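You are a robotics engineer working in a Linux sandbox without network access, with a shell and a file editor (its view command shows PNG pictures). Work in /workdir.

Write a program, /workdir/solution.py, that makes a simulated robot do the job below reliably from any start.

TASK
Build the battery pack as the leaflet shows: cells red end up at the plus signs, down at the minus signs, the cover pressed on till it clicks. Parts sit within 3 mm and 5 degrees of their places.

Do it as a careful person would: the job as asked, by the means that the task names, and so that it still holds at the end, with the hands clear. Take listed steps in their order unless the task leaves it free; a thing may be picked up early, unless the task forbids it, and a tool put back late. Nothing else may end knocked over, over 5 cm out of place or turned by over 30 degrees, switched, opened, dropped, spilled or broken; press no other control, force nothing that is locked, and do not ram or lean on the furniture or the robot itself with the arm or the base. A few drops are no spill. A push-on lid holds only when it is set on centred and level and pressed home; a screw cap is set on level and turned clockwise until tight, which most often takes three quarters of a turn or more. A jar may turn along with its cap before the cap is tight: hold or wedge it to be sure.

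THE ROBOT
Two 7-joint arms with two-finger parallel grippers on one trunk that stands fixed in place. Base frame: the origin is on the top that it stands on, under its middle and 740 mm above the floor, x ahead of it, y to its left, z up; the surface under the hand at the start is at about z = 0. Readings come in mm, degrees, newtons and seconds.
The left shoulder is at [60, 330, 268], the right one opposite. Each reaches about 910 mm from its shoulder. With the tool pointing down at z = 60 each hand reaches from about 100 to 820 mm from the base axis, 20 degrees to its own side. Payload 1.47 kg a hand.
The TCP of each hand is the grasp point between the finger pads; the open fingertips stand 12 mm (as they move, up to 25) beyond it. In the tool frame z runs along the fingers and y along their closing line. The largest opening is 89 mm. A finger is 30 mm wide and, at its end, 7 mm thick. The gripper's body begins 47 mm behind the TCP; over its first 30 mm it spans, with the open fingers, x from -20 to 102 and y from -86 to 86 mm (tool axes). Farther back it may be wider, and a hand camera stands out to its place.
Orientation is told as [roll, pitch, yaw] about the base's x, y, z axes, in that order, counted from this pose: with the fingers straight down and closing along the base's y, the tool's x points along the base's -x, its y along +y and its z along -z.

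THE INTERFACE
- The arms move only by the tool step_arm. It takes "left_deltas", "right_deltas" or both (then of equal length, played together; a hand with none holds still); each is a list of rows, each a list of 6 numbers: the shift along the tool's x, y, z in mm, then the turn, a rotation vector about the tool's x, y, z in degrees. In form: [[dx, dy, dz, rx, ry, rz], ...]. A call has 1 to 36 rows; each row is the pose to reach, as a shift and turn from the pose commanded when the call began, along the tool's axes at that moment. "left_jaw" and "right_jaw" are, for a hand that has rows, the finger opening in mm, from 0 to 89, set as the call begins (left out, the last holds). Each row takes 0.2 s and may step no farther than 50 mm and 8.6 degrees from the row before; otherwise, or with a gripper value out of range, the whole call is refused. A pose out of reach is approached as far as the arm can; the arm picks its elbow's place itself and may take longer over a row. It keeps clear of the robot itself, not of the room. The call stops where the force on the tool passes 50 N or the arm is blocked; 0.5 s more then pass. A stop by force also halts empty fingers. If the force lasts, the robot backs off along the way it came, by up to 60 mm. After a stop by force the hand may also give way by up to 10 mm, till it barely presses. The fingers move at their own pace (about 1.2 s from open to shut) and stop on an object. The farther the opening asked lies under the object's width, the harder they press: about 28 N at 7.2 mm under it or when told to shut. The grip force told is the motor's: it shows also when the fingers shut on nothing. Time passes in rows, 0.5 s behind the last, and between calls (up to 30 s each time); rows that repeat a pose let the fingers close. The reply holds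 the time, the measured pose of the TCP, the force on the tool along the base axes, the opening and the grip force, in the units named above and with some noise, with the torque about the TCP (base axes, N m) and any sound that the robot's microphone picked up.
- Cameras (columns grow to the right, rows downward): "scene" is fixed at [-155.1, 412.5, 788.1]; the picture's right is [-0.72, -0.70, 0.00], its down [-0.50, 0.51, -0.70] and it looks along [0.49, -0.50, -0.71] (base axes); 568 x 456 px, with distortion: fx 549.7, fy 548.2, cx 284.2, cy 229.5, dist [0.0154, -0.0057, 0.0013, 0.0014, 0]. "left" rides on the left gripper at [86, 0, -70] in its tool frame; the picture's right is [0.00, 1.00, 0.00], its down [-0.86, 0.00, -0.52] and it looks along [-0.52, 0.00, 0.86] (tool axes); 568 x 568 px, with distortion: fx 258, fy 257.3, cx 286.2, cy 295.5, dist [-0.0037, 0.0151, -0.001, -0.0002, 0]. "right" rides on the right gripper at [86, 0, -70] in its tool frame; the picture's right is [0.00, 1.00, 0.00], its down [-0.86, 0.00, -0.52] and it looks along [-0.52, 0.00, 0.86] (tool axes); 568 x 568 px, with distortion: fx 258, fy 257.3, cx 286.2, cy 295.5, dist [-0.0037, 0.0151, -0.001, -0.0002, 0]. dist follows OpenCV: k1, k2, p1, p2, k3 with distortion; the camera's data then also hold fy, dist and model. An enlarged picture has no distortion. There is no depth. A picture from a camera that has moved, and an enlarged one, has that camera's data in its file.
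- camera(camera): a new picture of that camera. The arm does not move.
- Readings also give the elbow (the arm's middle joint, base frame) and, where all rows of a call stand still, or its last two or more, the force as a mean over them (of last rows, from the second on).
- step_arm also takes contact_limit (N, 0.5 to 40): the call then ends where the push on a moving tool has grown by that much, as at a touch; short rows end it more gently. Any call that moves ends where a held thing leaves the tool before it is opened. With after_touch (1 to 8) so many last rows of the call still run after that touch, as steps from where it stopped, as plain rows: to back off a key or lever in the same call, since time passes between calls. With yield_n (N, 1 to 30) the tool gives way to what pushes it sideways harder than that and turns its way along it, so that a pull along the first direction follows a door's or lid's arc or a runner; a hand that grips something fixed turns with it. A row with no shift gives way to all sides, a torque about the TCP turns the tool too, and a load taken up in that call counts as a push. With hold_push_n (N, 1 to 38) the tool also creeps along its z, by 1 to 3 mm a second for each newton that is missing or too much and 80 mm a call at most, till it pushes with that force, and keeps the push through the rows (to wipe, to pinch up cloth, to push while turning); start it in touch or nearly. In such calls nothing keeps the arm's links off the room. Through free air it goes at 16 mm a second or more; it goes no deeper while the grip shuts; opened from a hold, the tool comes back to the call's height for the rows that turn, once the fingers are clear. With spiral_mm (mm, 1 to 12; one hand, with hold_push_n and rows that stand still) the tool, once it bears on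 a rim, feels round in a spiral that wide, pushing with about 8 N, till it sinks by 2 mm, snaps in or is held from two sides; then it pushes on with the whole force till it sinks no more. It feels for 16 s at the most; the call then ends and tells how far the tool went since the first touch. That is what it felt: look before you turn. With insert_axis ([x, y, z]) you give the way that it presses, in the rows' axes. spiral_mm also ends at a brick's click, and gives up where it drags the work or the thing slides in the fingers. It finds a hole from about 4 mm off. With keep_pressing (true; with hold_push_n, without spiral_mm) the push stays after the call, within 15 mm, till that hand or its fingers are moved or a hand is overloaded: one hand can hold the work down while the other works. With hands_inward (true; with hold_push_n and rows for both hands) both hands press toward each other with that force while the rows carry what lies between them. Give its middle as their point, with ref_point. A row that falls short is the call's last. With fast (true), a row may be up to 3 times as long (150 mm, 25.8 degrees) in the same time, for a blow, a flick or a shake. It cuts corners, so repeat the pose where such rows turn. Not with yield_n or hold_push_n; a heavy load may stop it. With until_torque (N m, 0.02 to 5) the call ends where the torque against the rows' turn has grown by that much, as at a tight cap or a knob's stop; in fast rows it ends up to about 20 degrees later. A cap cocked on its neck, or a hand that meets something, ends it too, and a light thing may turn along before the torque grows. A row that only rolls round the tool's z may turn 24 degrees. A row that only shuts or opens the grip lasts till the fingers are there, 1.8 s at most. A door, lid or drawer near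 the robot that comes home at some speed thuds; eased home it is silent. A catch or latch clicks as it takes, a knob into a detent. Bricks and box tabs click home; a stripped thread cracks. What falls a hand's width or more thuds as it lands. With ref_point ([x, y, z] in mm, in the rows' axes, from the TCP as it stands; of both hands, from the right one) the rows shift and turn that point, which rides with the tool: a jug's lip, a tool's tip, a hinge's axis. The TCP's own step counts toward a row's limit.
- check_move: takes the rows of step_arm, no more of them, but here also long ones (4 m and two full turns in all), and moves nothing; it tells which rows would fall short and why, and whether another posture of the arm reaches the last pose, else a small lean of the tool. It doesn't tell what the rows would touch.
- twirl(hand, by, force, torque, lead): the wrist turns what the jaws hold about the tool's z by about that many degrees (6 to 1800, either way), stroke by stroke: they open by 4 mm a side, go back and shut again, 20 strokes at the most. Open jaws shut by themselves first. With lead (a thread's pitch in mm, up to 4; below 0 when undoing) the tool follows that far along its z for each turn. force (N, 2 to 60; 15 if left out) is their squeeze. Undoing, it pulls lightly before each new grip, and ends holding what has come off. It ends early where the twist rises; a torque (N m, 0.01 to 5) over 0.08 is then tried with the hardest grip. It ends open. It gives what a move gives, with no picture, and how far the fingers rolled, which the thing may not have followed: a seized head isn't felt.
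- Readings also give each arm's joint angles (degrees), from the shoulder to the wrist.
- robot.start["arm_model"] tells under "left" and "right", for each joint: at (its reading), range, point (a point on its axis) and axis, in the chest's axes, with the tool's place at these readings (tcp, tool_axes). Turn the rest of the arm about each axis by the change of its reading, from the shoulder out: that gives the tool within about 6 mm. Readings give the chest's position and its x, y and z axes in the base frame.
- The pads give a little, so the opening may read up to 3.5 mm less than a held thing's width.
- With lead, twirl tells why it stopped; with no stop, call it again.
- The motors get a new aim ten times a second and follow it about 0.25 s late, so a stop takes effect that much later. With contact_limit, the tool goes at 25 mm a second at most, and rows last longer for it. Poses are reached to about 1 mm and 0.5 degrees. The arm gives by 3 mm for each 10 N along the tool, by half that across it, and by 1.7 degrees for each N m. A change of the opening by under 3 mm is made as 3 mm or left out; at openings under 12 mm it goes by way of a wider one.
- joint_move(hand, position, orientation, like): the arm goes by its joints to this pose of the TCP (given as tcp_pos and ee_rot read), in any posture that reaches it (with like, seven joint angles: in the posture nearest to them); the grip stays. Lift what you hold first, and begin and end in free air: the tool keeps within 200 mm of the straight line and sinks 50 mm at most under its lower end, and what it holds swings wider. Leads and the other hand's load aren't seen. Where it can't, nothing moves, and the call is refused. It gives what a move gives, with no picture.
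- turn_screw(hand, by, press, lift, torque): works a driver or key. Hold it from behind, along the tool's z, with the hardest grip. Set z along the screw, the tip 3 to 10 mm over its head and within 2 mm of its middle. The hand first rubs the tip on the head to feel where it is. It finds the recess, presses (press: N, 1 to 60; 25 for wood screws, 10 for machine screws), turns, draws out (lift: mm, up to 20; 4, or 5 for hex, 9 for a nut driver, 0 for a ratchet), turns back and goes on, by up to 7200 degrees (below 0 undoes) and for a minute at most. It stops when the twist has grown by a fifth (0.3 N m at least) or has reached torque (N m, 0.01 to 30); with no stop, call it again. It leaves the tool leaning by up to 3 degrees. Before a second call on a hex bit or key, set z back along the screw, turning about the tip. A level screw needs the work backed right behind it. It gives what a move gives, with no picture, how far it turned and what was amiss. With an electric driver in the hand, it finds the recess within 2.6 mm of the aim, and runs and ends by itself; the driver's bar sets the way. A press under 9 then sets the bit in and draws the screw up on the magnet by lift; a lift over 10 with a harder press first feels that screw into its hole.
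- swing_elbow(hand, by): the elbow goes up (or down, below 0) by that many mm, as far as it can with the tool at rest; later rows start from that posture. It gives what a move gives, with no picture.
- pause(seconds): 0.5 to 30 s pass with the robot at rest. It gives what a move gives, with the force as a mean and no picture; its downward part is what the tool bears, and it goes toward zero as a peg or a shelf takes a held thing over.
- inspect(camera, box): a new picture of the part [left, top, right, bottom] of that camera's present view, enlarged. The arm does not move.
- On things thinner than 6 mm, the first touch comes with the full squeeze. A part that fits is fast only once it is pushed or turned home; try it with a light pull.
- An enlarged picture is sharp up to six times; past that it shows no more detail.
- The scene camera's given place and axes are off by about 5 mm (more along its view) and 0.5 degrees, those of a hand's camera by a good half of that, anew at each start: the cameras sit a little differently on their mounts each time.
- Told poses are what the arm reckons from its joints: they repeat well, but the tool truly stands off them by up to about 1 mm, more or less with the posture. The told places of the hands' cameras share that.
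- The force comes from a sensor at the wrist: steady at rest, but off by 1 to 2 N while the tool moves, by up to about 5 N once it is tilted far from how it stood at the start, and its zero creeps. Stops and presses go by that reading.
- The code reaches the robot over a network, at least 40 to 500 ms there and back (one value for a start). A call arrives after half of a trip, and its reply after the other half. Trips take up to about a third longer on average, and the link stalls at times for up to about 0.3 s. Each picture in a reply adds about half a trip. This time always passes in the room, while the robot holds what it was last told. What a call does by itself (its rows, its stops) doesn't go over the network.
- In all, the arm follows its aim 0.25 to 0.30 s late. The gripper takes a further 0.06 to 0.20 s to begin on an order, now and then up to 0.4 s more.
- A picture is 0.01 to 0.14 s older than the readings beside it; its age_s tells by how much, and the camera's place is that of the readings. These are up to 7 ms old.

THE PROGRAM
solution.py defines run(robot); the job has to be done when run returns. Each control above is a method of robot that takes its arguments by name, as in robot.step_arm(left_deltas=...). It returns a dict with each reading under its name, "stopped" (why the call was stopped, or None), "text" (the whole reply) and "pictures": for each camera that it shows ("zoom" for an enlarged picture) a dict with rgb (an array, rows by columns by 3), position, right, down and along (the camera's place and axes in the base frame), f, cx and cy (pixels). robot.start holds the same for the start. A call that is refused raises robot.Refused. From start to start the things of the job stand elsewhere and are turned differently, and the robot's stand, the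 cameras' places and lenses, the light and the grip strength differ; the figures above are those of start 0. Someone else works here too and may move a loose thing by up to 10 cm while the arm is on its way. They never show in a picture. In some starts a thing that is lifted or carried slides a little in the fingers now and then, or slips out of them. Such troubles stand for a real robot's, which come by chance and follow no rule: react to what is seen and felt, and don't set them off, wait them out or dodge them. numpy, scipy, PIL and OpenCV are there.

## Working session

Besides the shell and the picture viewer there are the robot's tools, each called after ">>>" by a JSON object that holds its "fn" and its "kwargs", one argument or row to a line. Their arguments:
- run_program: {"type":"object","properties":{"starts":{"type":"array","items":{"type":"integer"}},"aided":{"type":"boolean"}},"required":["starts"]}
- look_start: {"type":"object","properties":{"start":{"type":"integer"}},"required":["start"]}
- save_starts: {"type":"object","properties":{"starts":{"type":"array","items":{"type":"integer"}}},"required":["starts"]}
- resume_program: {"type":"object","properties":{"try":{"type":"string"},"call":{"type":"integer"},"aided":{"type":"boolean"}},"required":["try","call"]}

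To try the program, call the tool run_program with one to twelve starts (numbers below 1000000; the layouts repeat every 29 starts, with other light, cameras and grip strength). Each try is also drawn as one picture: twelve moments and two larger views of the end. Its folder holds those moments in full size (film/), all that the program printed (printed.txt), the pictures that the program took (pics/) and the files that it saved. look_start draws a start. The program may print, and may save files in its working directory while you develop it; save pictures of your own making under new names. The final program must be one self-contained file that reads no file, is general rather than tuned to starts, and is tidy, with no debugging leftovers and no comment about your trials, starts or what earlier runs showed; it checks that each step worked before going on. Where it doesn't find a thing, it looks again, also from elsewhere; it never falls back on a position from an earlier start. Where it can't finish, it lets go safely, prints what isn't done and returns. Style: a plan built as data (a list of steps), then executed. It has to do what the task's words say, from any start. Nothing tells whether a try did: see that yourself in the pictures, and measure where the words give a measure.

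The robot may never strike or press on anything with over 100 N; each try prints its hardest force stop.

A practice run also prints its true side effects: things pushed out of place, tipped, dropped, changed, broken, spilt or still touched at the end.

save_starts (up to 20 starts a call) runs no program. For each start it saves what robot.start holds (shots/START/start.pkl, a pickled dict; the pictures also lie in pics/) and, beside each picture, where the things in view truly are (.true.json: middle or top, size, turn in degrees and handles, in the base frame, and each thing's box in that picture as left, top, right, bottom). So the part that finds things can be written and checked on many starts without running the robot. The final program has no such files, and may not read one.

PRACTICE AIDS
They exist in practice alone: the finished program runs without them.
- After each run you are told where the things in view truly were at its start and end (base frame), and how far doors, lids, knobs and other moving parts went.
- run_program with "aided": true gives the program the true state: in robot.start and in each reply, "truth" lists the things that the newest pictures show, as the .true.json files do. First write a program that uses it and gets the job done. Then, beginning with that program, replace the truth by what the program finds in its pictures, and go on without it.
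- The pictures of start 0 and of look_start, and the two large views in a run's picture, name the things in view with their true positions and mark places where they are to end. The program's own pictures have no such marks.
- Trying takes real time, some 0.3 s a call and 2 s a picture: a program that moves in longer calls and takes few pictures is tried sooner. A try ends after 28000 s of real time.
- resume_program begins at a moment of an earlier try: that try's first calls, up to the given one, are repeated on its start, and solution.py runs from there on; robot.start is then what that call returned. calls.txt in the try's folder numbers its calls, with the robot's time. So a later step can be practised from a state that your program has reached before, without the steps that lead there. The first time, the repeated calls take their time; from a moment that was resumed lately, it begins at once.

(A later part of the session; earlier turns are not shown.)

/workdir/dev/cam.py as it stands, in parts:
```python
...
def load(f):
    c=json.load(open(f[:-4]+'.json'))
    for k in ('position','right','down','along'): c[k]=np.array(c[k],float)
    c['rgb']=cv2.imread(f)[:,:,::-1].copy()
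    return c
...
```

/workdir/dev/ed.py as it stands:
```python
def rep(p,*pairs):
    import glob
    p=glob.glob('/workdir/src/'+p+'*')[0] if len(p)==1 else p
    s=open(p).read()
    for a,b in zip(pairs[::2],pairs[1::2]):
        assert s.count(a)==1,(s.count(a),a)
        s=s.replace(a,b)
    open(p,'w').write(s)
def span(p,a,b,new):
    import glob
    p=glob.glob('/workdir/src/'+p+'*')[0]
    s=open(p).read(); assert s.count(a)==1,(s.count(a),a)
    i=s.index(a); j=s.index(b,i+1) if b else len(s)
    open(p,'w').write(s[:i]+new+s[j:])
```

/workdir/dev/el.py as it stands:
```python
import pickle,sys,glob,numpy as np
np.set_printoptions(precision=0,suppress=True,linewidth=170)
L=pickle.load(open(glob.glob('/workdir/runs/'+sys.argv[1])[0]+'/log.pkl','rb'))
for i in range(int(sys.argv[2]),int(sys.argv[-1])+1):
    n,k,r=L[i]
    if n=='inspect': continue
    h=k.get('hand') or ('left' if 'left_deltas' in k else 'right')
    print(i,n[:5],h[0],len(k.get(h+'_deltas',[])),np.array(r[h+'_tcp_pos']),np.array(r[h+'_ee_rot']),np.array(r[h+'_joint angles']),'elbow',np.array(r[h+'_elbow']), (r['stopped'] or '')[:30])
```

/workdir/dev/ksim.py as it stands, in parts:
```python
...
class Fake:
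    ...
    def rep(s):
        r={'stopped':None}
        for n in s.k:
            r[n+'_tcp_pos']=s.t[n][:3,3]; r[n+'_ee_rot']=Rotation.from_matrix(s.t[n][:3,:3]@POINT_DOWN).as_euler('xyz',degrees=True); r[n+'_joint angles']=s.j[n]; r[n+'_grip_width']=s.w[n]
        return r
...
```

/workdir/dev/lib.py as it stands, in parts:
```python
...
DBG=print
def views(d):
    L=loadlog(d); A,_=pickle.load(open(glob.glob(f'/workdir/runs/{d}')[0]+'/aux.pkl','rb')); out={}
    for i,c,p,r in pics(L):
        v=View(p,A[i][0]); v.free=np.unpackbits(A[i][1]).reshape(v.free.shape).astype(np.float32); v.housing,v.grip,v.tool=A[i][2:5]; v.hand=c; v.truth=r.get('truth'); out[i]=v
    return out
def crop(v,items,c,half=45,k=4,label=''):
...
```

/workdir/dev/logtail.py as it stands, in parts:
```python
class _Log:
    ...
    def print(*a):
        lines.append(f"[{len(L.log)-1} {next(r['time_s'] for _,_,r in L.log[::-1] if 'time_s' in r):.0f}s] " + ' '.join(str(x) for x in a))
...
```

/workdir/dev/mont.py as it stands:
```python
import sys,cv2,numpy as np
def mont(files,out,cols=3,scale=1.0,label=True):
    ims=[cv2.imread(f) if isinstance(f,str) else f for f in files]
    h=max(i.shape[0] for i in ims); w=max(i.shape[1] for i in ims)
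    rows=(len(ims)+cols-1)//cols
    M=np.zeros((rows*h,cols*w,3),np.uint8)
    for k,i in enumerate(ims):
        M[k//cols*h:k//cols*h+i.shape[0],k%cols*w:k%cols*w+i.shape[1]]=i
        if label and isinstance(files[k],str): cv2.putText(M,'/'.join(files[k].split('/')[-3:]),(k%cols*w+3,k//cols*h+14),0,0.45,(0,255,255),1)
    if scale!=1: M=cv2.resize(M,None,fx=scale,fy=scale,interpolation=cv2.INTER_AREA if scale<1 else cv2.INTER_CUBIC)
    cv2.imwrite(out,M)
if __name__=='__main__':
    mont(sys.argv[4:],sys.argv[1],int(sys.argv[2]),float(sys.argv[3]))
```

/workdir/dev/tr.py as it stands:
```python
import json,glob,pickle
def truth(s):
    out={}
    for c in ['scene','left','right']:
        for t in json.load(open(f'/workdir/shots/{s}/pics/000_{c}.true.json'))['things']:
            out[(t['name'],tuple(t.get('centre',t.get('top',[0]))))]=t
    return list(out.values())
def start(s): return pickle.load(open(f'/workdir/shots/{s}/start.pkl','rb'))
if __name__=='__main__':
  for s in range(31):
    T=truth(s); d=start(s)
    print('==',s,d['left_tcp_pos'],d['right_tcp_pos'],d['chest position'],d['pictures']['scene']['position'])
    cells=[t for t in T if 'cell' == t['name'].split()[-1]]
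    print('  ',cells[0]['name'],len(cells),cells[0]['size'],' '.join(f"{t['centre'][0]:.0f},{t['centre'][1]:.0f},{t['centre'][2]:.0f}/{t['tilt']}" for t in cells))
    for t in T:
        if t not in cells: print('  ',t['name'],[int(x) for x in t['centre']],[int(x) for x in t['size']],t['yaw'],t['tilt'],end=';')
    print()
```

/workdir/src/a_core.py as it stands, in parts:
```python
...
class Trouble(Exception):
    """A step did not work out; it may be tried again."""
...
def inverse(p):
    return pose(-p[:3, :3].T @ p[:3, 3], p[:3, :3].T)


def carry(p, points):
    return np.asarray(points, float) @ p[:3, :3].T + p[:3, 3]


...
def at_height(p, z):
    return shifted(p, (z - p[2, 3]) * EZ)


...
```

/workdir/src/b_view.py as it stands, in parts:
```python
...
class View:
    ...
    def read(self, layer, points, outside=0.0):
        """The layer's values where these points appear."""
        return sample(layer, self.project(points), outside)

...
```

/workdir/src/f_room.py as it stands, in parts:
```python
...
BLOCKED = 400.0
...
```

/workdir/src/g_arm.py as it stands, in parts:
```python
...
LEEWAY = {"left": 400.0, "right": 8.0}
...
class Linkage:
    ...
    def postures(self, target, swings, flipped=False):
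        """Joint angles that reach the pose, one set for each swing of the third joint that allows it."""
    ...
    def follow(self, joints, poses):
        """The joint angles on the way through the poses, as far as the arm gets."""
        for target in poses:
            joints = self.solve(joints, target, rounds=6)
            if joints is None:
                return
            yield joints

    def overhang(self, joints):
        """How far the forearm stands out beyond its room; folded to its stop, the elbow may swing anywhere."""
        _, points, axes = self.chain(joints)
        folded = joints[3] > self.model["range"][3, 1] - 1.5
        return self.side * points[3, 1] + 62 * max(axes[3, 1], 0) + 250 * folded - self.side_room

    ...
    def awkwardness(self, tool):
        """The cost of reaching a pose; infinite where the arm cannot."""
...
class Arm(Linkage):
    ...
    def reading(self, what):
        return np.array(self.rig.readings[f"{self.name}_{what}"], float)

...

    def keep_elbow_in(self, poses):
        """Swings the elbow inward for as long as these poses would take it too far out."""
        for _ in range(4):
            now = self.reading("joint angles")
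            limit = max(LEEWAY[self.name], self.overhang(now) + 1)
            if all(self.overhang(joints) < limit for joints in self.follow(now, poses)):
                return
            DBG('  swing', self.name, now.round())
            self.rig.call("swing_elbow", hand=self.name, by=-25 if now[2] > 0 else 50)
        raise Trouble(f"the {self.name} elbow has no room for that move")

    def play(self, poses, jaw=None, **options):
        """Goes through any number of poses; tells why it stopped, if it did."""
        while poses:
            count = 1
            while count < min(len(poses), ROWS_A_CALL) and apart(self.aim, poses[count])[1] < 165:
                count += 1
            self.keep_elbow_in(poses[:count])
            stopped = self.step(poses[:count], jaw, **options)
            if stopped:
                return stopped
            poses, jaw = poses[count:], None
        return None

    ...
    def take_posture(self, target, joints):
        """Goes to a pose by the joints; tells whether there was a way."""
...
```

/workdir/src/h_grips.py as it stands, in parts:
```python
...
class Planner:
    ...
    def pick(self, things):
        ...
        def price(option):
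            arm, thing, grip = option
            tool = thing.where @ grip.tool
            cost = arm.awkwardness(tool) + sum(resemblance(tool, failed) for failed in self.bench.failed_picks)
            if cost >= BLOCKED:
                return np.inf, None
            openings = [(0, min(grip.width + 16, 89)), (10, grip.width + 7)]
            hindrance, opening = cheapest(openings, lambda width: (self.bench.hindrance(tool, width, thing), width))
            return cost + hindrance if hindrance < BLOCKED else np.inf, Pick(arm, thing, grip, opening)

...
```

```bash
cd /workdir/dev && python3 el.py 016_start43 693 719 | cut -c1-170; grep '^\[\(69[4-9]\|70.\|71[0-7]\) ' ../runs/016_start43/log.txt | grep -v '   cell' | cut -c1-190
```

```text
693 step_ r 6 [ 355. -310.  240.] [  0.  -0. -90.] [-10. -36.  12. 146.   7.  70. -93.] elbow [ -69. -296.  534.] 
695 step_ l 13 [455. 188. 105.] [-30. -12.  82.] [ -4.  -6.  24. 152. -70.  15. -14.] elbow [ 80. 310. 564.] 
697 step_ l 3 [456. 187. 147.] [-30. -12.  82.] [  2. -14.  20. 154. -48.  18. -35.] elbow [ 35. 314. 564.] 
698 step_ l 1 [455. 187. 147.] [-30. -12.  82.] [  2. -14.  20. 154. -48.  18. -35.] elbow [ 35. 313. 564.] 
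699 step_ l 9 [445. 200. 240.] [ 0. -0. 90.] [ 17. -12.   2. 128.   0.  64. -72.] elbow [ 48. 332. 565.] 
701 step_ l 6 [315. 181. 239.] [ 0. -0. 90.] [ 22. -36.   7. 147.   4.  69. -64.] elbow [-63. 373. 536.] 
703 step_ l 6 [355. 321. 240.] [ 0. -0. 90.] [ 13. -36.  -9. 147.  -6.  69. -82.] elbow [-66. 368. 535.] 
705 step_ l 6 [340. 460. 270.] [ 0. -0. 90.] [   5.  -37.  -24.  140.  -15.   75. -100.] elbow [-77. 364. 530.] 
706 step_ r 4 [ 324. -255.  240.] [  0.   0. -90.] [ -5. -42.  17. 149.  12.  72. -86.] elbow [ -99. -302.  518.] 
708 step_ r 6 [ 285. -115.  240.] [  0.  -0. -90.] [  2. -40.  34. 143.  22.  73. -67.] elbow [ -95. -306.  521.] 
710 step_ r 6 [ 415. -136.  240.] [  0.  -0. -90.] [ -8. -16.  34. 128.  10.  65. -69.] elbow [  28. -295.  562.] 
712 step_ r 11 [ 192. -134.   78.] [ -1.  -1. -91.] [ 17. -42.  48. 170.  41.  50. -62.] elbow [-112. -342.  511.] 
714 step_ r 10 [ 192. -136.   40.] [ -0.  -0. -92.] [ 25. -26.  42. 174.  35.  31. -56.] elbow [ -41. -339.  548.] 
715 step_ r 1 [ 192. -136.   41.] [  0.   0. -92.] [ 26. -27.  42. 174.  35.  31. -55.] elbow [ -43. -341.  547.] 
716 step_ r 6 [ 192. -136.   62.] [  0.   0. -92.] [ 27. -34.  39. 174.  34.  39. -55.] elbow [ -72. -360.  533.] 
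717 swing r 0 [ 191. -136.   61.] [  0.   0. -92.] [ 63. -30. -10. 175.  -9.  34. -27.] elbow [  24. -423.  548.] stopped (right hand): the arm 
718 swing r 0 [ 191. -136.   61.] [  0.   0. -92.] [ 63. -30. -10. 175.  -9.  34. -27.] elbow [  24. -423.  548.] 
719 swing r 0 [ 191. -136.   61.] [  0.   0. -92.] [ 63. -30. -10. 175.  -9.  34. -27.] elbow [  24. -423.  548.] 
[694 1133s] survey [ 424.04 -230.44   62.08]
[694 1133s]    fit contact plate 0.0 [518.63 -47.86  19.  ] [  0.   0. -88.]
[694 1133s]    fit contact plate 0.0 [593.84 -47.2    5.  ] [  0.   0. -88.]
[694 1133s]    fit contact plate 0.0 [539.61 -57.54  19.  ] [  0.   0. -88.]
[694 1133s]    fit contact plate 0.0 [551.4  -55.64   5.  ] [ -0.  -0. -92.]
[694 1133s]    fit contact plate 0.0 [  -5.39 -637.     19.  ] [ 0.  0. -2.]
[694 1133s]    fit contact plate 0.0 [ -11.86 -639.87    5.  ] [ 0.  0. -2.]
[694 1133s] Trying again: no loose contact plate is to be seen.
[694 1133s] GAVE UP the contact plate is not in its place after 4 tries
[694 1133s] Done: contact plate on the pins.
[694 1133s]   pick 261 left [512.36 230.74  25.7 ] tool [474.92 191.83  72.73] 79.0 -30.0 -13.0 0.0 open 49.0
[696 1138s]   take 0.27 [ 0.63 -0.43 -0.01  1.31 -0.85 -0.41]
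[696 1138s] Trying again: the cover is no longer where it was seen.
[704 1148s] survey [512.36 230.74  25.7 ]
[704 1148s]    fit cover 0.21 [506.84 212.05  26.52] [ -85.84   24.31 -155.47]
[704 1148s]    fit cover 0.15 [504.96 214.75  23.46] [   1.97 -118.11  -18.82]
[711 1155s] survey [ 269.04 -165.44   62.08]
[711 1155s]    fit cover 0.78 [ 190.78 -134.87   24.63] [ -1.53   0.03 -91.27]
[711 1155s]    fit cover 0.31 [ 184.14 -136.97   14.34] [-26.6    0.13 -82.62]
[711 1155s]    fit cover 0.43 [ 191.3  -134.85   24.66] [ 86.09 -89.94 -51.83]
[711 1155s]    fit cover 0.4 [ 182.62 -137.95    6.38] [ 82.12 -87.33 -42.51]
[711 1155s]   pick 2 right [ 190.78 -134.87   24.63] tool [ 191.06 -134.61   40.5 ] 269.0 -1.0 -1.0 -0.0 open 74.0
[713 1159s]   take 0.99 [ 1.27  1.34 -0.03  0.74  0.1  -0.26]
[715 1164s]   shut 58.4 27.6 [-1.1 -0.1 -0.6]
[716 1166s]   posture right -8 -> 6 [ 27. -34.  39. 174.  34.  39. -55.] [ 24. -54.  30. 164.  26.  69. -56.] False
[716 1166s]   swing right [ 27. -34.  39. 174.  34.  39. -55.]
[717 1168s]   ! None stopped (right hand): the arm was blocked (forearm on something outside); the commanded pose is now the measured one
[717 1168s]   swing right [ 63. -30. -10. 175.  -9.  34. -27.]
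```

```bash
cd /workdir/dev && python3 - <<'E'
from ed import *
span('g','    def keep_elbow_in(self, poses):','    def play(self','''    def keep_elbow_in(self, poses):
        """Swings the elbow a little if these poses would take it too far out."""
        def worst(joints):
            return max(map(self.overhang, self.follow(joints, poses)), default=0)

        now = self.reading("joint angles")
        limit = max(LEEWAY[self.name], self.overhang(now) + 1)
        if worst(now) > limit:
            joints = min(self.postures(self.aim, now[2] + np.arange(-24, 25, 8), now[5] < 0), key=worst, default=now)
            DBG('  swing', self.name, now.round(), joints.round(), worst(now), worst(joints))
            if worst(joints) > limit or not self.take_posture(self.aim, joints):
                raise Trouble(f"the {self.name} elbow has no room for that move")

''')
rep('h','''            if cost >= BLOCKED:
                return np.inf, None
''','''            if cost >= BLOCKED:
                return np.inf, None
            cost += min(arm.awkwardness(at_height(tool, 190)), 50)
''')
E
(python3 ksim.py 'range(0,15)' > /tmp/k1 2>&1 & python3 ksim.py 'range(15,29)' > /tmp/k2 2>&1; wait); cat /tmp/k1 /tmp/k2 | cut -c1-100 | sed 's/ wall//; s/ j4//' | tr '\n' ';'
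cat > tt.py <<'E'
import pickle,sys,glob
L=pickle.load(open(glob.glob('/workdir/runs/'+sys.argv[1])[0]+'/log.pkl','rb')); last=None
for i,(n,k,r) in enumerate(L):
    if int(sys.argv[3])<=i<=int(sys.argv[4]):
        T=r.get('truth') or []
        if isinstance(T,dict): T=T.get('things',T)
        o=[(t['centre'],t['yaw'],t['tilt']) for t in T if t['name'].endswith(sys.argv[2])]
        if o and o!=last: print(i,o); last=o
E
for a in "016_start39 'circuit board' 186 240" "016_start49 'circuit board' 197 230" "016_start54 'circuit board' 175 212"; do echo; echo $a; eval python3 tt.py $a; done 2>&1 | cut -c1-200
```

```text
0 183 [175, 174] 5s r-cove23;1 210 [176, 175] 5s l-cell8 r-cove15;2 371 [169, 175] 6s r-cove23;3 102 [178, 176] 7s l far l-cell8 r-cove15;4 108 [177, 172] 7s l-cell15 l-cell15 l-cell8;5 133 [177, 177] 5s l-cell15;6 106 [177, 173] 6s l-cell8 l far r-cove8;7 93 [175, 172] 7s l flip l flip;8 120 [176, 175] 5s r-cove8;9 196 [173, 176] 14s -cell r-cove23;10 259 [177, 175] 7s l far l-cell8 l far r-cove8;11 223 [178, 171] 6s l far l-cell15 r-cove23;12 177 [177, 173] 6s r-cove15;13 113 [177, 176] 6s l far l-cell8 r-cove15;14 105 [176, 168] 8s l-cell8 l-cell23 l-cell8 l-cell15 r-cove22;15 107 [177, 176] 6s l far l far r-cove8;16 113 [176, 174] 12s l flip l flip l flip l flip l-cell8;17 260 [170, 174] 5s r-cove8;18 352 [169, 176] 6s l-cell5 r-cove8;19 254 [175, 165] 6s l-cell8;20 215 [177, 176] 10s l far l-cell15 l far l-cell15 l far l far r-cove15;21 176 [178, 176] 6s l far r-cove7;22 331 [169, 175] 7s l-cell7;23 204 [174, 175] 5s r-cove8;24 124 [177, 169] 5s l-cell15 l-cell8;25 225 [175, 174] 8s l-cell8 l-cell8 r-cove23 r far;26 343 [169, 174] 5s r-cove8;27 113 [178, 177] 6s l-cell8;28 345 [175, 176] 7s l-cell15 l far r-cove8;
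016_start39 'circuit board' 186 240
186 [([350.0, -77.0, 134.0], -90.0, 0)]
187 [([408.0, 1.0, 9.0], 16.0, 95)]
188 [([420.0, 0.0, 2.0], 20.0, 90)]
214 [([420.0, 0.0, 2.0], 19.0, 90)]
215 [([421.0, -1.0, 24.0], 19.0, 90)]
216 [([320.0, 0.0, 215.0], 180.0, 45)]
224 [([320.0, 0.0, 216.0], 180.0, 45)]
229 [([320.0, 0.0, 216.0], 180.0, 46)]
231 [([345.0, -235.0, 135.0], 90.0, 0)]
233 [([366.0, -150.0, 125.0], 90.0, 0)]
235 [([366.0, -150.0, 71.0], 90.0, 1)]
236 [([366.0, -150.0, 55.0], 90.0, 0)]

016_start49 'circuit board' 197 230
197 [([301.0, -27.0, 134.0], -90.0, 0)]
198 [([302.0, 44.0, 39.0], 89.0, 176)]
216 [([303.0, 44.0, 62.0], 89.0, 176)]
217 [([295.0, -14.0, 136.0], 89.0, 176)]
219 [([316.0, -100.0, 126.0], 90.0, 176)]
220 [([316.0, -100.0, 126.0], 89.0, 176)]
221 [([316.0, -99.0, 72.0], 89.0, 177)]
222 [([316.0, -100.0, 55.0], 90.0, 180)]

016_start54 'circuit board' 175 212
175 [([295.0, -114.0, 136.0], -90.0, 0)]
176 [([297.0, -47.0, 32.0], 91.0, 173)]
193 [([297.0, -47.0, 32.0], 92.0, 173)]
194 [([298.0, -47.0, 54.0], 92.0, 173)]
195 [([295.0, -122.0, 135.0], 90.0, 180)]
196 [([296.0, -122.0, 135.0], 90.0, 180)]
197 [([317.0, -199.0, 126.0], 90.0, 180)]
199 [([316.0, -201.0, 130.0], 90.0, 179)]
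201 [([316.0, -201.0, 73.0], 90.0, 179)]
202 [([316.0, -200.0, 55.0], 90.0, 180)]
```

```bash
cd /workdir/dev && cat > t24.py <<'E'
from lib import *
import sys
# run from to x y z ...
ims=[]; a=sys.argv[3:]
for k in range(0,len(a),6):
    V=views('016_start'+a[k] if a[k].isdigit() else a[k]); c=np.array(a[k+3:k+6],float)
    for i in [i for i in V if int(a[k+1])<=i<=int(a[k+2])]:
        v=V[i]; half=int(min(390,85*v.focal[0]/carry(inverse(v.camera),c[None])[0,2]))
        if v.read(np.ones_like(v.free),c[None])[0]>0.5: ims.append(cv2.resize(crop(v,[],c,half,128/half,f'{a[k]}:{i}'),(256,256)))
mont(ims,'/workdir/view/a.png',int(sys.argv[1]),float(sys.argv[2]))
E
python3 t24.py 6 0.85 39 188 214 420 0 2  49 198 215 302 44 39  54 176 192 297 -47 32 43 288 303 434 292 9
```

```text
(no output)
```

View /workdir/view/a.png

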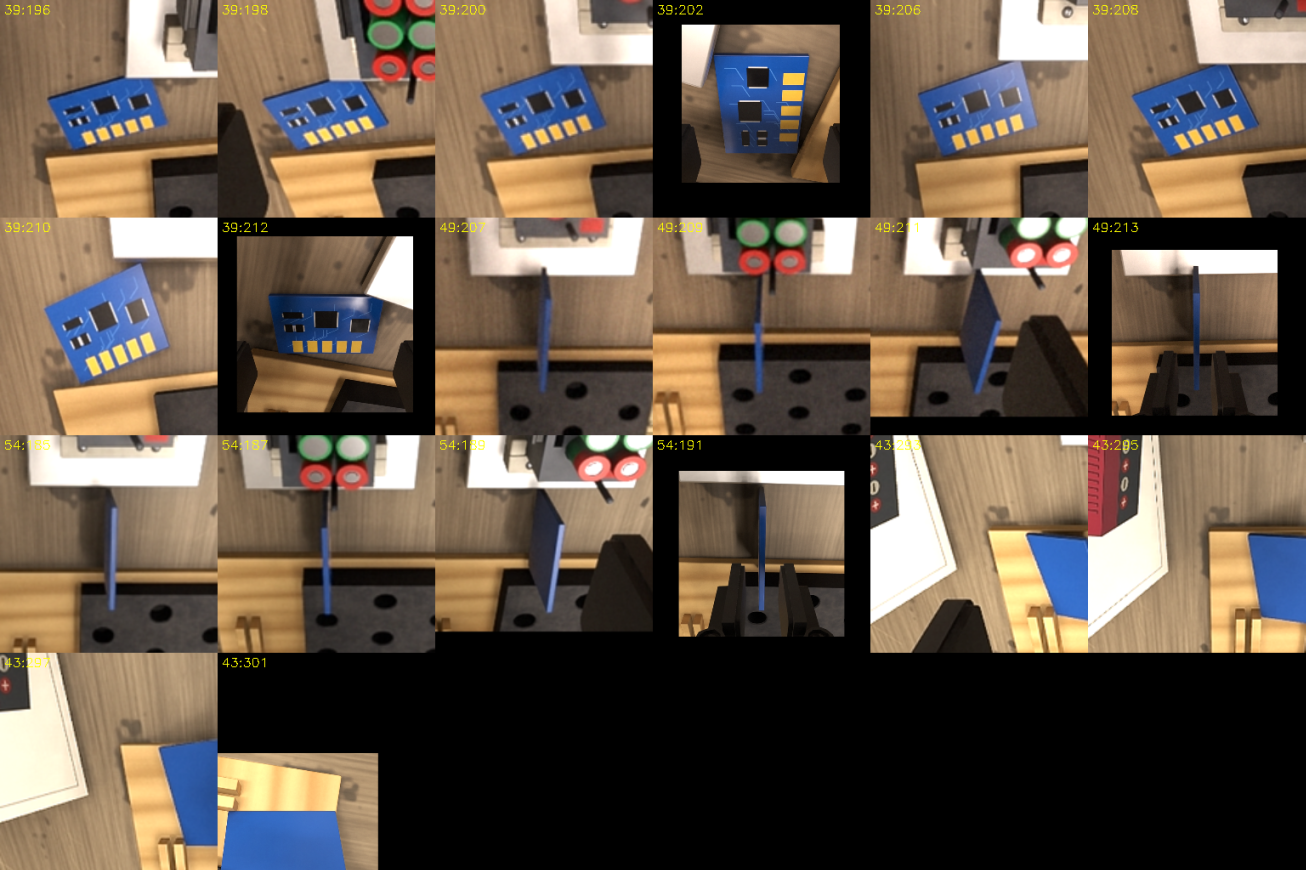

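```bash
cd /workdir/dev && cat > dropset.py <<'E'
import pickle,sys,glob,re
out=[]
for d in sorted(glob.glob('/workdir/runs/'+sys.argv[1])):
    L=pickle.load(open(d+'/log.pkl','rb')); txt=open(d+'/log.txt').read()
    surveys=[int(x) for x in re.findall(r'\[(\d+) \d+s\] survey',txt)]
    for c,name,at in re.findall(r'\[(\d+) \d+s\] DROP ([a-z ]+) \[(.*?)\]',txt):
        c=int(c); at=[round(float(x)) for x in at.split()]; s=next((x for x in surveys if x>c),None)
        if s is None: continue
        T=[t for _,_,r in L[c+3:s+1] for t in r.get('truth') or [] if t['name'].endswith(name)]
        if name=='cell':
            before={tuple(t['centre']) for _,_,r in L[:c+1] for t in r.get('truth') or []}
            T=[t for t in T if tuple(t['centre']) not in before and t['centre'][2] not in (51,44)]
        t=T[-1] if T else None
        out.append((name,d[14:],c,s,at,t and [round(x) for x in t['centre']],t and round(t['yaw']),t and t['tilt']))
out.sort()
pickle.dump(out,open('dropset'+sys.argv[1][:3]+'.pkl','wb'))
for o in out: print(o[0][-6:],o[1][9:],*o[2:])
E
python3 dropset.py '016*' | tr -d ','
```

```text
cell 29 42 52 [382 72 186] [379 -5 9] 164 90
cell 29 174 184 [312 62 187] [334 91 38] -23 90
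cell 30 83 97 [348 17 185] [421 -3 9] -180 90
cell 37 148 164 [364 95 186] [404 131 18] -34 90
cell 38 81 91 [270 184 186] [-139 -1 -731] -128 90
cell 38 294 308 [345 36 185] [341 106 14] -144 99
cell 40 59 73 [347 15 184] [372 37 46] 18 30
cell 42 130 144 [343 37 187] [338 80 18] 125 73
cell 43 59 73 [296 172 185] [447 73 27] -134 129
cell 43 190 200 [319 383 168] None None None
cell 49 72 82 [359 230 168] [363 230 42] -23 0
 board 29 233 243 [445 145 174] [446 130 37] -90 5
 board 30 260 275 [397 118 174] [340 90 10] -94 91
 board 31 169 183 [353 -25 174] [346 -122 42] -84 0
 board 37 233 248 [362 54 174] [332 81 12] -107 93
 board 38 757 772 [401 113 186] [347 85 14] -127 92
 board 39 186 200 [350 -77 172] [420 0 2] 20 90
 board 41 175 190 [358 -50 174] [357 -23 41] -90 26
 board 42 210 219 [413 146 174] [403 98 2] 177 90
 board 43 287 297 [381 324 174] [363 316 23] -80 66
 board 49 197 211 [300 -27 173] [302 44 39] 89 176
 board 54 175 189 [295 -112 174] [297 -47 32] 91 173
 plate 29 304 321 [384 -308 133] [373 -290 19] -96 15
 plate 30 352 367 [372 -185 132] [369 -179 13] -132 10
 plate 31 353 362 [373 -458 144] [374 -456 19] -88 0
 plate 37 317 332 [406 -214 132] [385 -192 23] -88 11
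 plate 39 282 291 [400 -347 133] [396 -336 11] -84 8
 plate 42 459 468 [427 -270 132] [420 -247 14] -86 6
 plate 43 530 540 [293 13 133] [297 -25 38] -94 35
 plate 49 279 288 [394 -358 132] [389 -300 14] -90 6
 plate 54 410 420 [295 -286 132] [336 -308 16] -141 0
cover 29 370 379 [290 -366 141] [300 -339 23] -113 5
cover 30 388 397 [293 -236 142] [311 -217 28] 84 2
cover 37 353 368 [344 -195 140] [343 -145 57] -92 42
cover 39 312 321 [299 -378 140] [331 -349 26] -163 180
cover 40 287 296 [233 -280 141] [229 -263 22] 18 9
cover 41 272 299 [349 -201 137] [182 -22 21] -137 4
cover 42 531 546 [347 -133 140] [348 -150 58] -89 44
cover 49 311 330 [299 -183 141] [289 -207 56] 87 41
cover 54 475 485 [161 -471 197] [156 -536 26] 7 0
spacer 29 274 283 [326 -467 136] [334 -478 20] -96 3
spacer 30 316 330 [346 -122 134] [384 -218 11] 101 174
spacer 31 215 232 [312 -340 135] [309 -335 25] -88 12
spacer 37 287 296 [368 -323 84] [366 -322 22] -80 0
spacer 38 809 824 [371 -235 134] [361 -223 12] -64 8
spacer 39 252 261 [331 -438 85] [330 -438 22] -95 0
spacer 40 242 251 [332 -343 135] [345 -313 20] -88 7
spacer 41 223 232 [355 -421 84] [354 -422 22] -90 0
spacer 42 272 286 [344 -92 130] [345 -93 87] -89 4
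spacer 43 342 357 [293 13 134] [289 11 46] -105 48
spacer 49 239 258 [326 -280 136] [321 -263 16] -90 3
spacer 54 221 236 [297 -244 130] [294 -226 92] -90 5
```

```bash
cd /workdir && ls && wc -l src/*.py && ls dev && cat src/a_core.py src/b_view.py
```

```text
dev
pics
runs
shots
solution.py
src
start0
view
  130 src/a_core.py
  256 src/b_view.py
   55 src/c_housing.py
  303 src/d_parts.py
  124 src/f_room.py
  366 src/g_arm.py
  170 src/h_grips.py
  456 src/i_job.py
 1860 total
basic.py
build.sh
cal007.pkl
call.py
cam.py
cost.py
drops.sh
dropset.py
dropset016.pkl
ed.py
el.py
inj.py
kin.py
ksim.py
lib.py
logtail.py
m2.py
m3.py
mont.py
show.sh
t10.py
t11.py
t12.py
t2.py
t20.py
t21.py
t22.py
t23.py
t24.py
t3.py
t4.py
t5.py
t6.py
t7.py
t8.py
t9.py
tr.py
tt.py
x1.py
x2.py
x3.py
x4.py
x5.py
x6.py
"""Builds the 18 V battery pack as its leaflet shows.

Lengths are in mm, angles in degrees, forces in newtons; a pose is a 4 x 4 matrix.
"""
import functools
import itertools
from collections import namedtuple

import cv2
import numpy as np
from scipy import ndimage
from scipy.optimize import least_squares
from scipy.spatial import cKDTree
from scipy.spatial.transform import Rotation


class Trouble(Exception):
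    """A step did not work out; it may be tried again."""


# ---------------------------------------------------------------- poses

EX, EY, EZ = np.eye(3)
POINT_DOWN = np.diag([-1.0, 1.0, -1.0])


def unit(v):
    v = np.asarray(v, float)
    return v / np.maximum(np.linalg.norm(v, axis=-1, keepdims=True), 1e-9)


def wrap(angle, period=360.0):
    return (angle + period / 2) % period - period / 2


def heading(v):
    return float(np.degrees(np.arctan2(v[1], v[0])))


def angle_between(a, b):
    return float(np.degrees(np.arccos(np.clip(unit(a) @ unit(b), -1, 1))))


def turn(rotvec):
    return cv2.Rodrigues(np.radians(np.asarray(rotvec, float)))[0]


def rotvec_of(matrix):
    return Rotation.from_matrix(matrix[:3, :3]).as_rotvec(degrees=True)


def pose(position=(0, 0, 0), rotation=np.eye(3)):
    out = np.eye(4)
    out[:3, :3], out[:3, 3] = rotation, position
    return out


def inverse(p):
    return pose(-p[:3, :3].T @ p[:3, 3], p[:3, :3].T)


def carry(p, points):
    return np.asarray(points, float) @ p[:3, :3].T + p[:3, 3]


def from_row(row):
    return pose(row[:3], turn(row[3:]))


def to_row(p):
    return np.r_[p[:3, 3], rotvec_of(p)]


def shifted(p, by):
    return pose(p[:3, 3] + by, p[:3, :3])


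def at_height(p, z):
    return shifted(p, (z - p[2, 3]) * EZ)


def frame(z, x_hint):
    """The rotation with this z axis whose x axis is nearest to the hint."""
    z = unit(z)
    x = unit(x_hint - (x_hint @ z) * z)
    return np.stack([x, np.cross(z, x), z], axis=1)


def tool_pose(position, yaw, lean=(0, 0, 0)):
    return pose(position, turn(yaw * EZ) @ turn(lean) @ POINT_DOWN)


def yaw_and_lean(p):
    rotation = p[:3, :3] @ POINT_DOWN
    quat = Rotation.from_matrix(rotation).as_quat()
    yaw = 2 * np.degrees(np.arctan2(quat[2], quat[3]))
    return yaw, rotvec_of(turn(-yaw * EZ) @ rotation)


def mean_pose(poses):
    rows = [to_row(inverse(poses[0]) @ p) for p in poses]
    return poses[0] @ from_row(np.mean(rows, axis=0))


def ring(count):
    angles = np.linspace(0, 2 * np.pi, count, endpoint=False)
    return np.stack([np.cos(angles), np.sin(angles), np.zeros(count)], axis=1)


def lattice(xs, ys, zs):
    return np.stack(np.meshgrid(xs, ys, zs, indexing="ij"), axis=-1).reshape(-1, 3).astype(float)


def backed(tool, distance):
    return shifted(tool, -distance * tool[:3, 2])


def apart(a, b):
    """The distance and the angle between two poses."""
    row = to_row(inverse(a) @ b)
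    return np.linalg.norm([row[:3], row[3:]], axis=1)


def levelled(p, within=4.0):
    """The pose with its steepest axis made exactly vertical, if it nearly is."""
    axis = max((sign * p[:3, k] for k in range(3) for sign in (1, -1)), key=lambda a: a[2])
    tilt = angle_between(axis, EZ)
    return p if tilt > within else pose(p[:3, 3], turn(tilt * unit(np.cross(axis, EZ))) @ p[:3, :3])


# ---------------------------------------------------------------- pictures

# How strongly a pixel shows a tone; an outline is where its tone falls off.
TONES = {
    "light": lambda r, g, b: (r + g + b) / 3,
    "dark": lambda r, g, b: -(r + g + b) / 3,
    "green": lambda r, g, b: np.maximum(g - 0.65 * r - 0.35 * b, -15),
    "red": lambda r, g, b: np.maximum(r - 1.4 * g, 0),
    "blue": lambda r, g, b: b - r,
    "yellow": lambda r, g, b: np.maximum(np.minimum(r, 1.5 * g) - 1.8 * b, 0),
    "white": lambda r, g, b: np.minimum(b, r),
}

# Whether a pixel has a colour.
COLOURS = {
    "green": lambda r, g, b: (0.88 * g > 0.65 * r + 0.35 * b + 3) & (g > b),
    "red": lambda r, g, b: (r > 1.3 * g + 10) & (r - g > 4 * (g - b)),
    "blue": lambda r, g, b: (b > 1.15 * r + 6) & (b > 1.1 * g + 4),
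}

# Points of an outline, the ways along and out of it, and the tone on its inner side.
Edge = namedtuple("Edge", "points along out tone")


class View:
    """One picture, with the corrected pose of its camera."""

    def __init__(self, picture, correction=np.eye(4)):
        self.rgb = np.asarray(picture["rgb"], np.float32)
        self.focal = np.array([picture["f"], picture.get("fy", picture["f"])])
        self.centre = np.array([picture["cx"], picture["cy"]])
        self.dist = np.asarray(picture.get("dist", np.zeros(5)), float)
        axes = np.stack([picture["right"], picture["down"], picture["along"]], axis=1)
        self.told = pose(picture["position"], Rotation.from_matrix(axes).as_matrix())
        self.camera = self.told @ correction
        self.free = np.pad(np.ones(np.array(self.rgb.shape[:2]) - 4, np.float32), 2)
        self._layers = {}

    @property
    def eye(self):
        return self.camera[:3, 3]

    def project(self, points, camera=None):
        local = carry(inverse(self.camera if camera is None else camera), points)
        depth = np.maximum(local[..., 2], 1.0)
        x, y = np.clip(local[..., 0] / depth, -3, 3), np.clip(local[..., 1] / depth, -3, 3)
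        if self.dist.any():
            k1, k2, p1, p2, k3 = self.dist
            r = np.minimum(x * x + y * y, 3)
            gain = 1 + r * (k1 + r * (k2 + r * k3))
            x, y = (x * gain + 2 * p1 * x * y + p2 * (r + 2 * x * x),
                    y * gain + 2 * p2 * x * y + p1 * (r + 2 * y * y))
        return np.stack([x, y], axis=-1) * self.focal + self.centre

    def on_level(self, pixels, z):
        """Where the rays through these pixels meet the height z."""
        matrix = np.array([[self.focal[0], 0, self.centre[0]], [0, self.focal[1], self.centre[1]], [0, 0, 1]])
        flat = cv2.undistortPoints(np.asarray(pixels, float).reshape(-1, 1, 2), matrix, self.dist)[:, 0]
        rays = np.c_[flat, np.ones(len(flat))] @ self.camera[:3, :3].T
        return self.eye + rays * ((z - self.eye[2]) / np.minimum(rays[:, 2:], -0.05))

    def shows(self, points):
        return self.read(self.free, points) > 0.5

    def fill(self, layer, corners, value):
        """Paints the shape of a convex body into a layer."""
        cv2.fillConvexPoly(layer, cv2.convexHull(self.project(corners).astype(np.int32)), value)

    def tone(self, name):
        if ("tone", name) not in self._layers:
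            self._layers["tone", name] = TONES[name](*cv2.split(self.rgb))
        return self._layers["tone", name]

    def mask(self, name):
        if ("mask", name) not in self._layers:
            smooth = cv2.GaussianBlur(self.rgb, (0, 0), 0.7)
            self._layers["mask", name] = COLOURS[name](*cv2.split(smooth)).astype(np.float32)
        return self._layers["mask", name]

    def read(self, layer, points, outside=0.0):
        """The layer's values where these points appear."""
        return sample(layer, self.project(points), outside)

    def from_above(self, layer, z, low, high, step):
        """The layer redrawn on the level z; rows run along x and columns along y."""
        xs, ys = np.arange(low[0], high[0], step), np.arange(low[1], high[1], step)
        points = lattice(xs, ys, [z]).reshape(len(xs), len(ys), 3)
        blur = 0.4 * step * self.focal[0] / max(self.eye[2] - z, 50)
        return self.read(cv2.GaussianBlur(layer, (0, 0), blur), points)


def sample(layer, pixels, outside=0.0):
    return ndimage.map_coordinates(layer, [pixels[..., 1], pixels[..., 0]], order=1, cval=outside)


def line_edge(start, end, out, tone, least=10):
    start, end = np.asarray(start, float), np.asarray(end, float)
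    count = int(np.clip(np.linalg.norm(end - start) / 2, least, 12))
    points = start + np.outer((np.arange(count) + 2) / (count + 3), end - start)
    return Edge(points, np.tile(unit(end - start), (count, 1)), np.tile(unit(out), (count, 1)), tone)


def circle_edge(centre, radius, tone, count=28):
    out = ring(count)
    return Edge(np.asarray(centre) + radius * out, np.cross(EZ, out), out, tone)


def rectangle_edges(centre, length, width, tone, least=10):
    centre, x, y = np.asarray(centre, float), length / 2 * EX, width / 2 * EY
    return [line_edge(centre + out - side, centre + out + side, out, tone, least)
            for out, side in ((x, y), (-x, y), (y, x), (-y, x))]


def some_of(edge, keep):
    return Edge(edge.points[keep], edge.along[keep], edge.out[keep], edge.tone)


def carry_edge(p, edge):
    return Edge(carry(p, edge.points), edge.along @ p[:3, :3].T, edge.out @ p[:3, :3].T, edge.tone)


def inside_out(edge):
    return edge._replace(out=-edge.out)


# Outline points of a model, the pixels where they were found, the normals there and mm per pixel.
Matches = namedtuple("Matches", "points pixels normals scale tried")


def match_edges(view, outline, where, reach):
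    """Seeks each outline point across the outline, up to `reach` mm either way."""
    edges = outline(carry(inverse(where), view.eye), where[2, :3])
    parts, tried = [], 0
    for tone in sorted({edge.tone for edge in edges}):
        points, along, out = (np.concatenate([edge[k] for edge in edges if edge.tone == tone]) for k in range(3))
        seen = view.shows(carry(where, points))
        if not seen.any():
            continue
        points, along, out = points[seen], along[seen], out[seen]
        tried += len(points)
        pixels = view.project(carry(where, points))
        tangents = unit(view.project(carry(where, points + 0.1 * along)) - pixels)
        normals = tangents[:, ::-1] * [1, -1]
        outward = view.project(carry(where, points + 0.1 * out)) - pixels
        normals *= np.where((normals * outward).sum(axis=1) < 0, -1, 1)[:, None]
        scale = carry(inverse(view.camera) @ where, points)[:, 2] / view.focal[0]
        span = int(np.clip(reach / np.median(scale), 2, 90))
        steps = np.arange(-span - 3, span + 4)
        grid = (pixels[:, None, None] + steps[None, :, None, None] * normals[:, None, None]
                + np.array([-1.5, 0, 1.5])[None, None, :, None] * tangents[:, None, None])
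        profile = sample(view.tone(tone), grid, np.nan).mean(axis=2)
        fall = np.nan_to_num(-ndimage.gaussian_filter1d(profile, 1.0, axis=1, order=1, mode="nearest"))
        before, here, after = fall[:, 2:-4], fall[:, 3:-3], fall[:, 4:-2]
        merit = np.where((here >= before) & (here > after) & (here > 1.0), np.sqrt(np.abs(here)), 0)
        best = np.argmax(merit * np.exp(-0.7 * (steps[3:-3] / span) ** 2), axis=1)
        pick = np.arange(len(points)), best
        bend = np.minimum(before[pick] - 2 * here[pick] + after[pick], -1e-6)
        offset = best - span + (before[pick] - after[pick]) / (2 * bend)
        found = merit[pick] > 0
        parts.append([a[found] for a in (points, pixels + offset[:, None] * normals, normals, scale)])
    if not parts:
        return Matches(np.zeros((0, 3)), np.zeros((0, 2)), np.zeros((0, 2)), np.zeros(0), 0)
    return Matches(*(np.concatenate(column) for column in zip(*parts)), tried)


def misses(view, matches, where, camera=None):
    """By how many mm the model's outline points miss the pixels found for them."""
    pixels = view.project(carry(where, matches.points), camera)
    return ((pixels - matches.pixels) * matches.normals).sum(axis=1) * matches.scale


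def fit(views, outline, guess, doubt, reaches=(5, 2.5, 1.2, 0.8), axes=None):
    """Fits a model to the views; gives its pose and the share of its outline that was found.

    `outline` maps an eye and the way up, in the model's frame, to the edges seen from there;
    `doubt` is how far off the guess may be along and about `axes`, by default its own.
    """
    def moved(r):
        return axes @ from_row(r) @ inverse(axes) @ guess

    axes = guess if axes is None else axes
    doubt = np.asarray(doubt, float)
    row, share = np.zeros(6), 0.0
    for reach in reaches:
        where = moved(row)
        matched = [match_edges(v, outline, where, reach) for v in views]
        scale = np.concatenate([m.scale for m in matched])
        if len(scale) < 8:
            return guess, 0.0

        def errors(r):
            return np.concatenate([misses(v, m, moved(r)) for v, m in zip(views, matched)])

        for spread in (reach / 2, reach / 4, reach / 6, reach / 6):
            spread = np.maximum(spread, 0.5 * scale)
            error = errors(row)
            slope = np.stack([(errors(row + 0.01 * step) - error) / 0.01 for step in np.eye(6)], axis=1)
            weight = 1 / (1 + (error / spread) ** 2) ** 2 / (2 * spread) ** 2
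            row = row - np.linalg.solve(slope.T @ (slope * weight[:, None]) + np.diag(doubt ** -2.0),
                                        slope.T @ (weight * error) + row / doubt ** 2)
        share = (np.abs(errors(row)) < np.maximum(0.4, scale)).sum() / sum(m.tried for m in matched)
    return moved(row), float(share)


def sweep(view, outline, near):
    """Slides and turns a model over the bench round a pose; gives the pose where its edges show best."""
    edges = outline(carry(inverse(near), view.eye), near[2, :3])
    shifts = lattice(np.arange(-114, 115, 3), np.arange(-114, 115, 3), [0])
    best = -np.inf, near
    for yaw in range(-30, 31, 3):
        where, contrast = near @ pose(rotation=turn(yaw * EZ)), 0
        for points, _, out, tone in edges:
            inner, outer = (view.read(view.tone(tone), shifts[:, None] + carry(where, (points + side * out)[::3]))
                            for side in (-1.5, 1.5))
            contrast = contrast + np.tanh((inner - outer) / 10).sum(axis=1)
        if contrast.max() > best[0]:
            best = contrast.max(), shifted(where, shifts[np.argmax(contrast)])
    return best[1]


def match_pattern(view, layer, pattern, z, low, high, yaws, step):
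    """The pose on the level z where a flat pattern looks most like the layer, and the likeness.

    `pattern` is a picture of one pixel a mm whose rows run along the thing's x.
    """
    top = view.from_above(layer, z, low, high, step).astype(np.float32)
    small = cv2.resize(pattern, None, fx=1 / step, fy=1 / step, interpolation=cv2.INTER_AREA)
    size = int(np.hypot(*top.shape))
    middle = (np.array(top.shape) - 1) / 2
    best = -1.0, np.eye(4)
    for yaw in yaws:
        rotation = turn(yaw * EZ)[:2, :2]
        origin = middle - rotation @ np.full(2, size / 2)
        warp = np.c_[rotation[::-1, ::-1], origin[::-1]]
        turned = cv2.warpAffine(top, warp, (size, size), flags=cv2.INTER_LINEAR | cv2.WARP_INVERSE_MAP)
        product = cv2.matchTemplate(turned, small - small.mean(), cv2.TM_CCORR) / (small.size * small.std())
        means = [cv2.boxFilter(a, -1, small.shape[::-1], anchor=(0, 0))[:product.shape[0], :product.shape[1]]
                 for a in (turned, turned * turned)]
        likeness = product / np.sqrt(np.abs(means[1] - means[0] ** 2) + (0.02 * np.ptp(layer)) ** 2 + 1e-6)
        peak = np.unravel_index(np.argmax(likeness), likeness.shape)
        if likeness[peak] > best[0]:
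            place = low[:2] + step * (origin + rotation @ (peak + (np.array(small.shape) - 1) / 2))
            best = float(likeness[peak]), pose([*place, z], turn(yaw * EZ))
    return best[1], best[0]


def paint(length, width, ground, patches):
    """A pattern of patches (x, y, length, width, value); a patch without a width is a disc."""
    x, y = np.meshgrid(np.arange(length) - (length - 1) / 2, np.arange(width) - (width - 1) / 2, indexing="ij")
    pattern = np.full((length, width), ground, np.float32)
    for px, py, a, b, value in patches:
        inside = np.hypot(x - px, y - py) < a / 2 if b is None else (abs(x - px) < a / 2) & (abs(y - py) < b / 2)
        pattern[inside] = value
    return pattern
```

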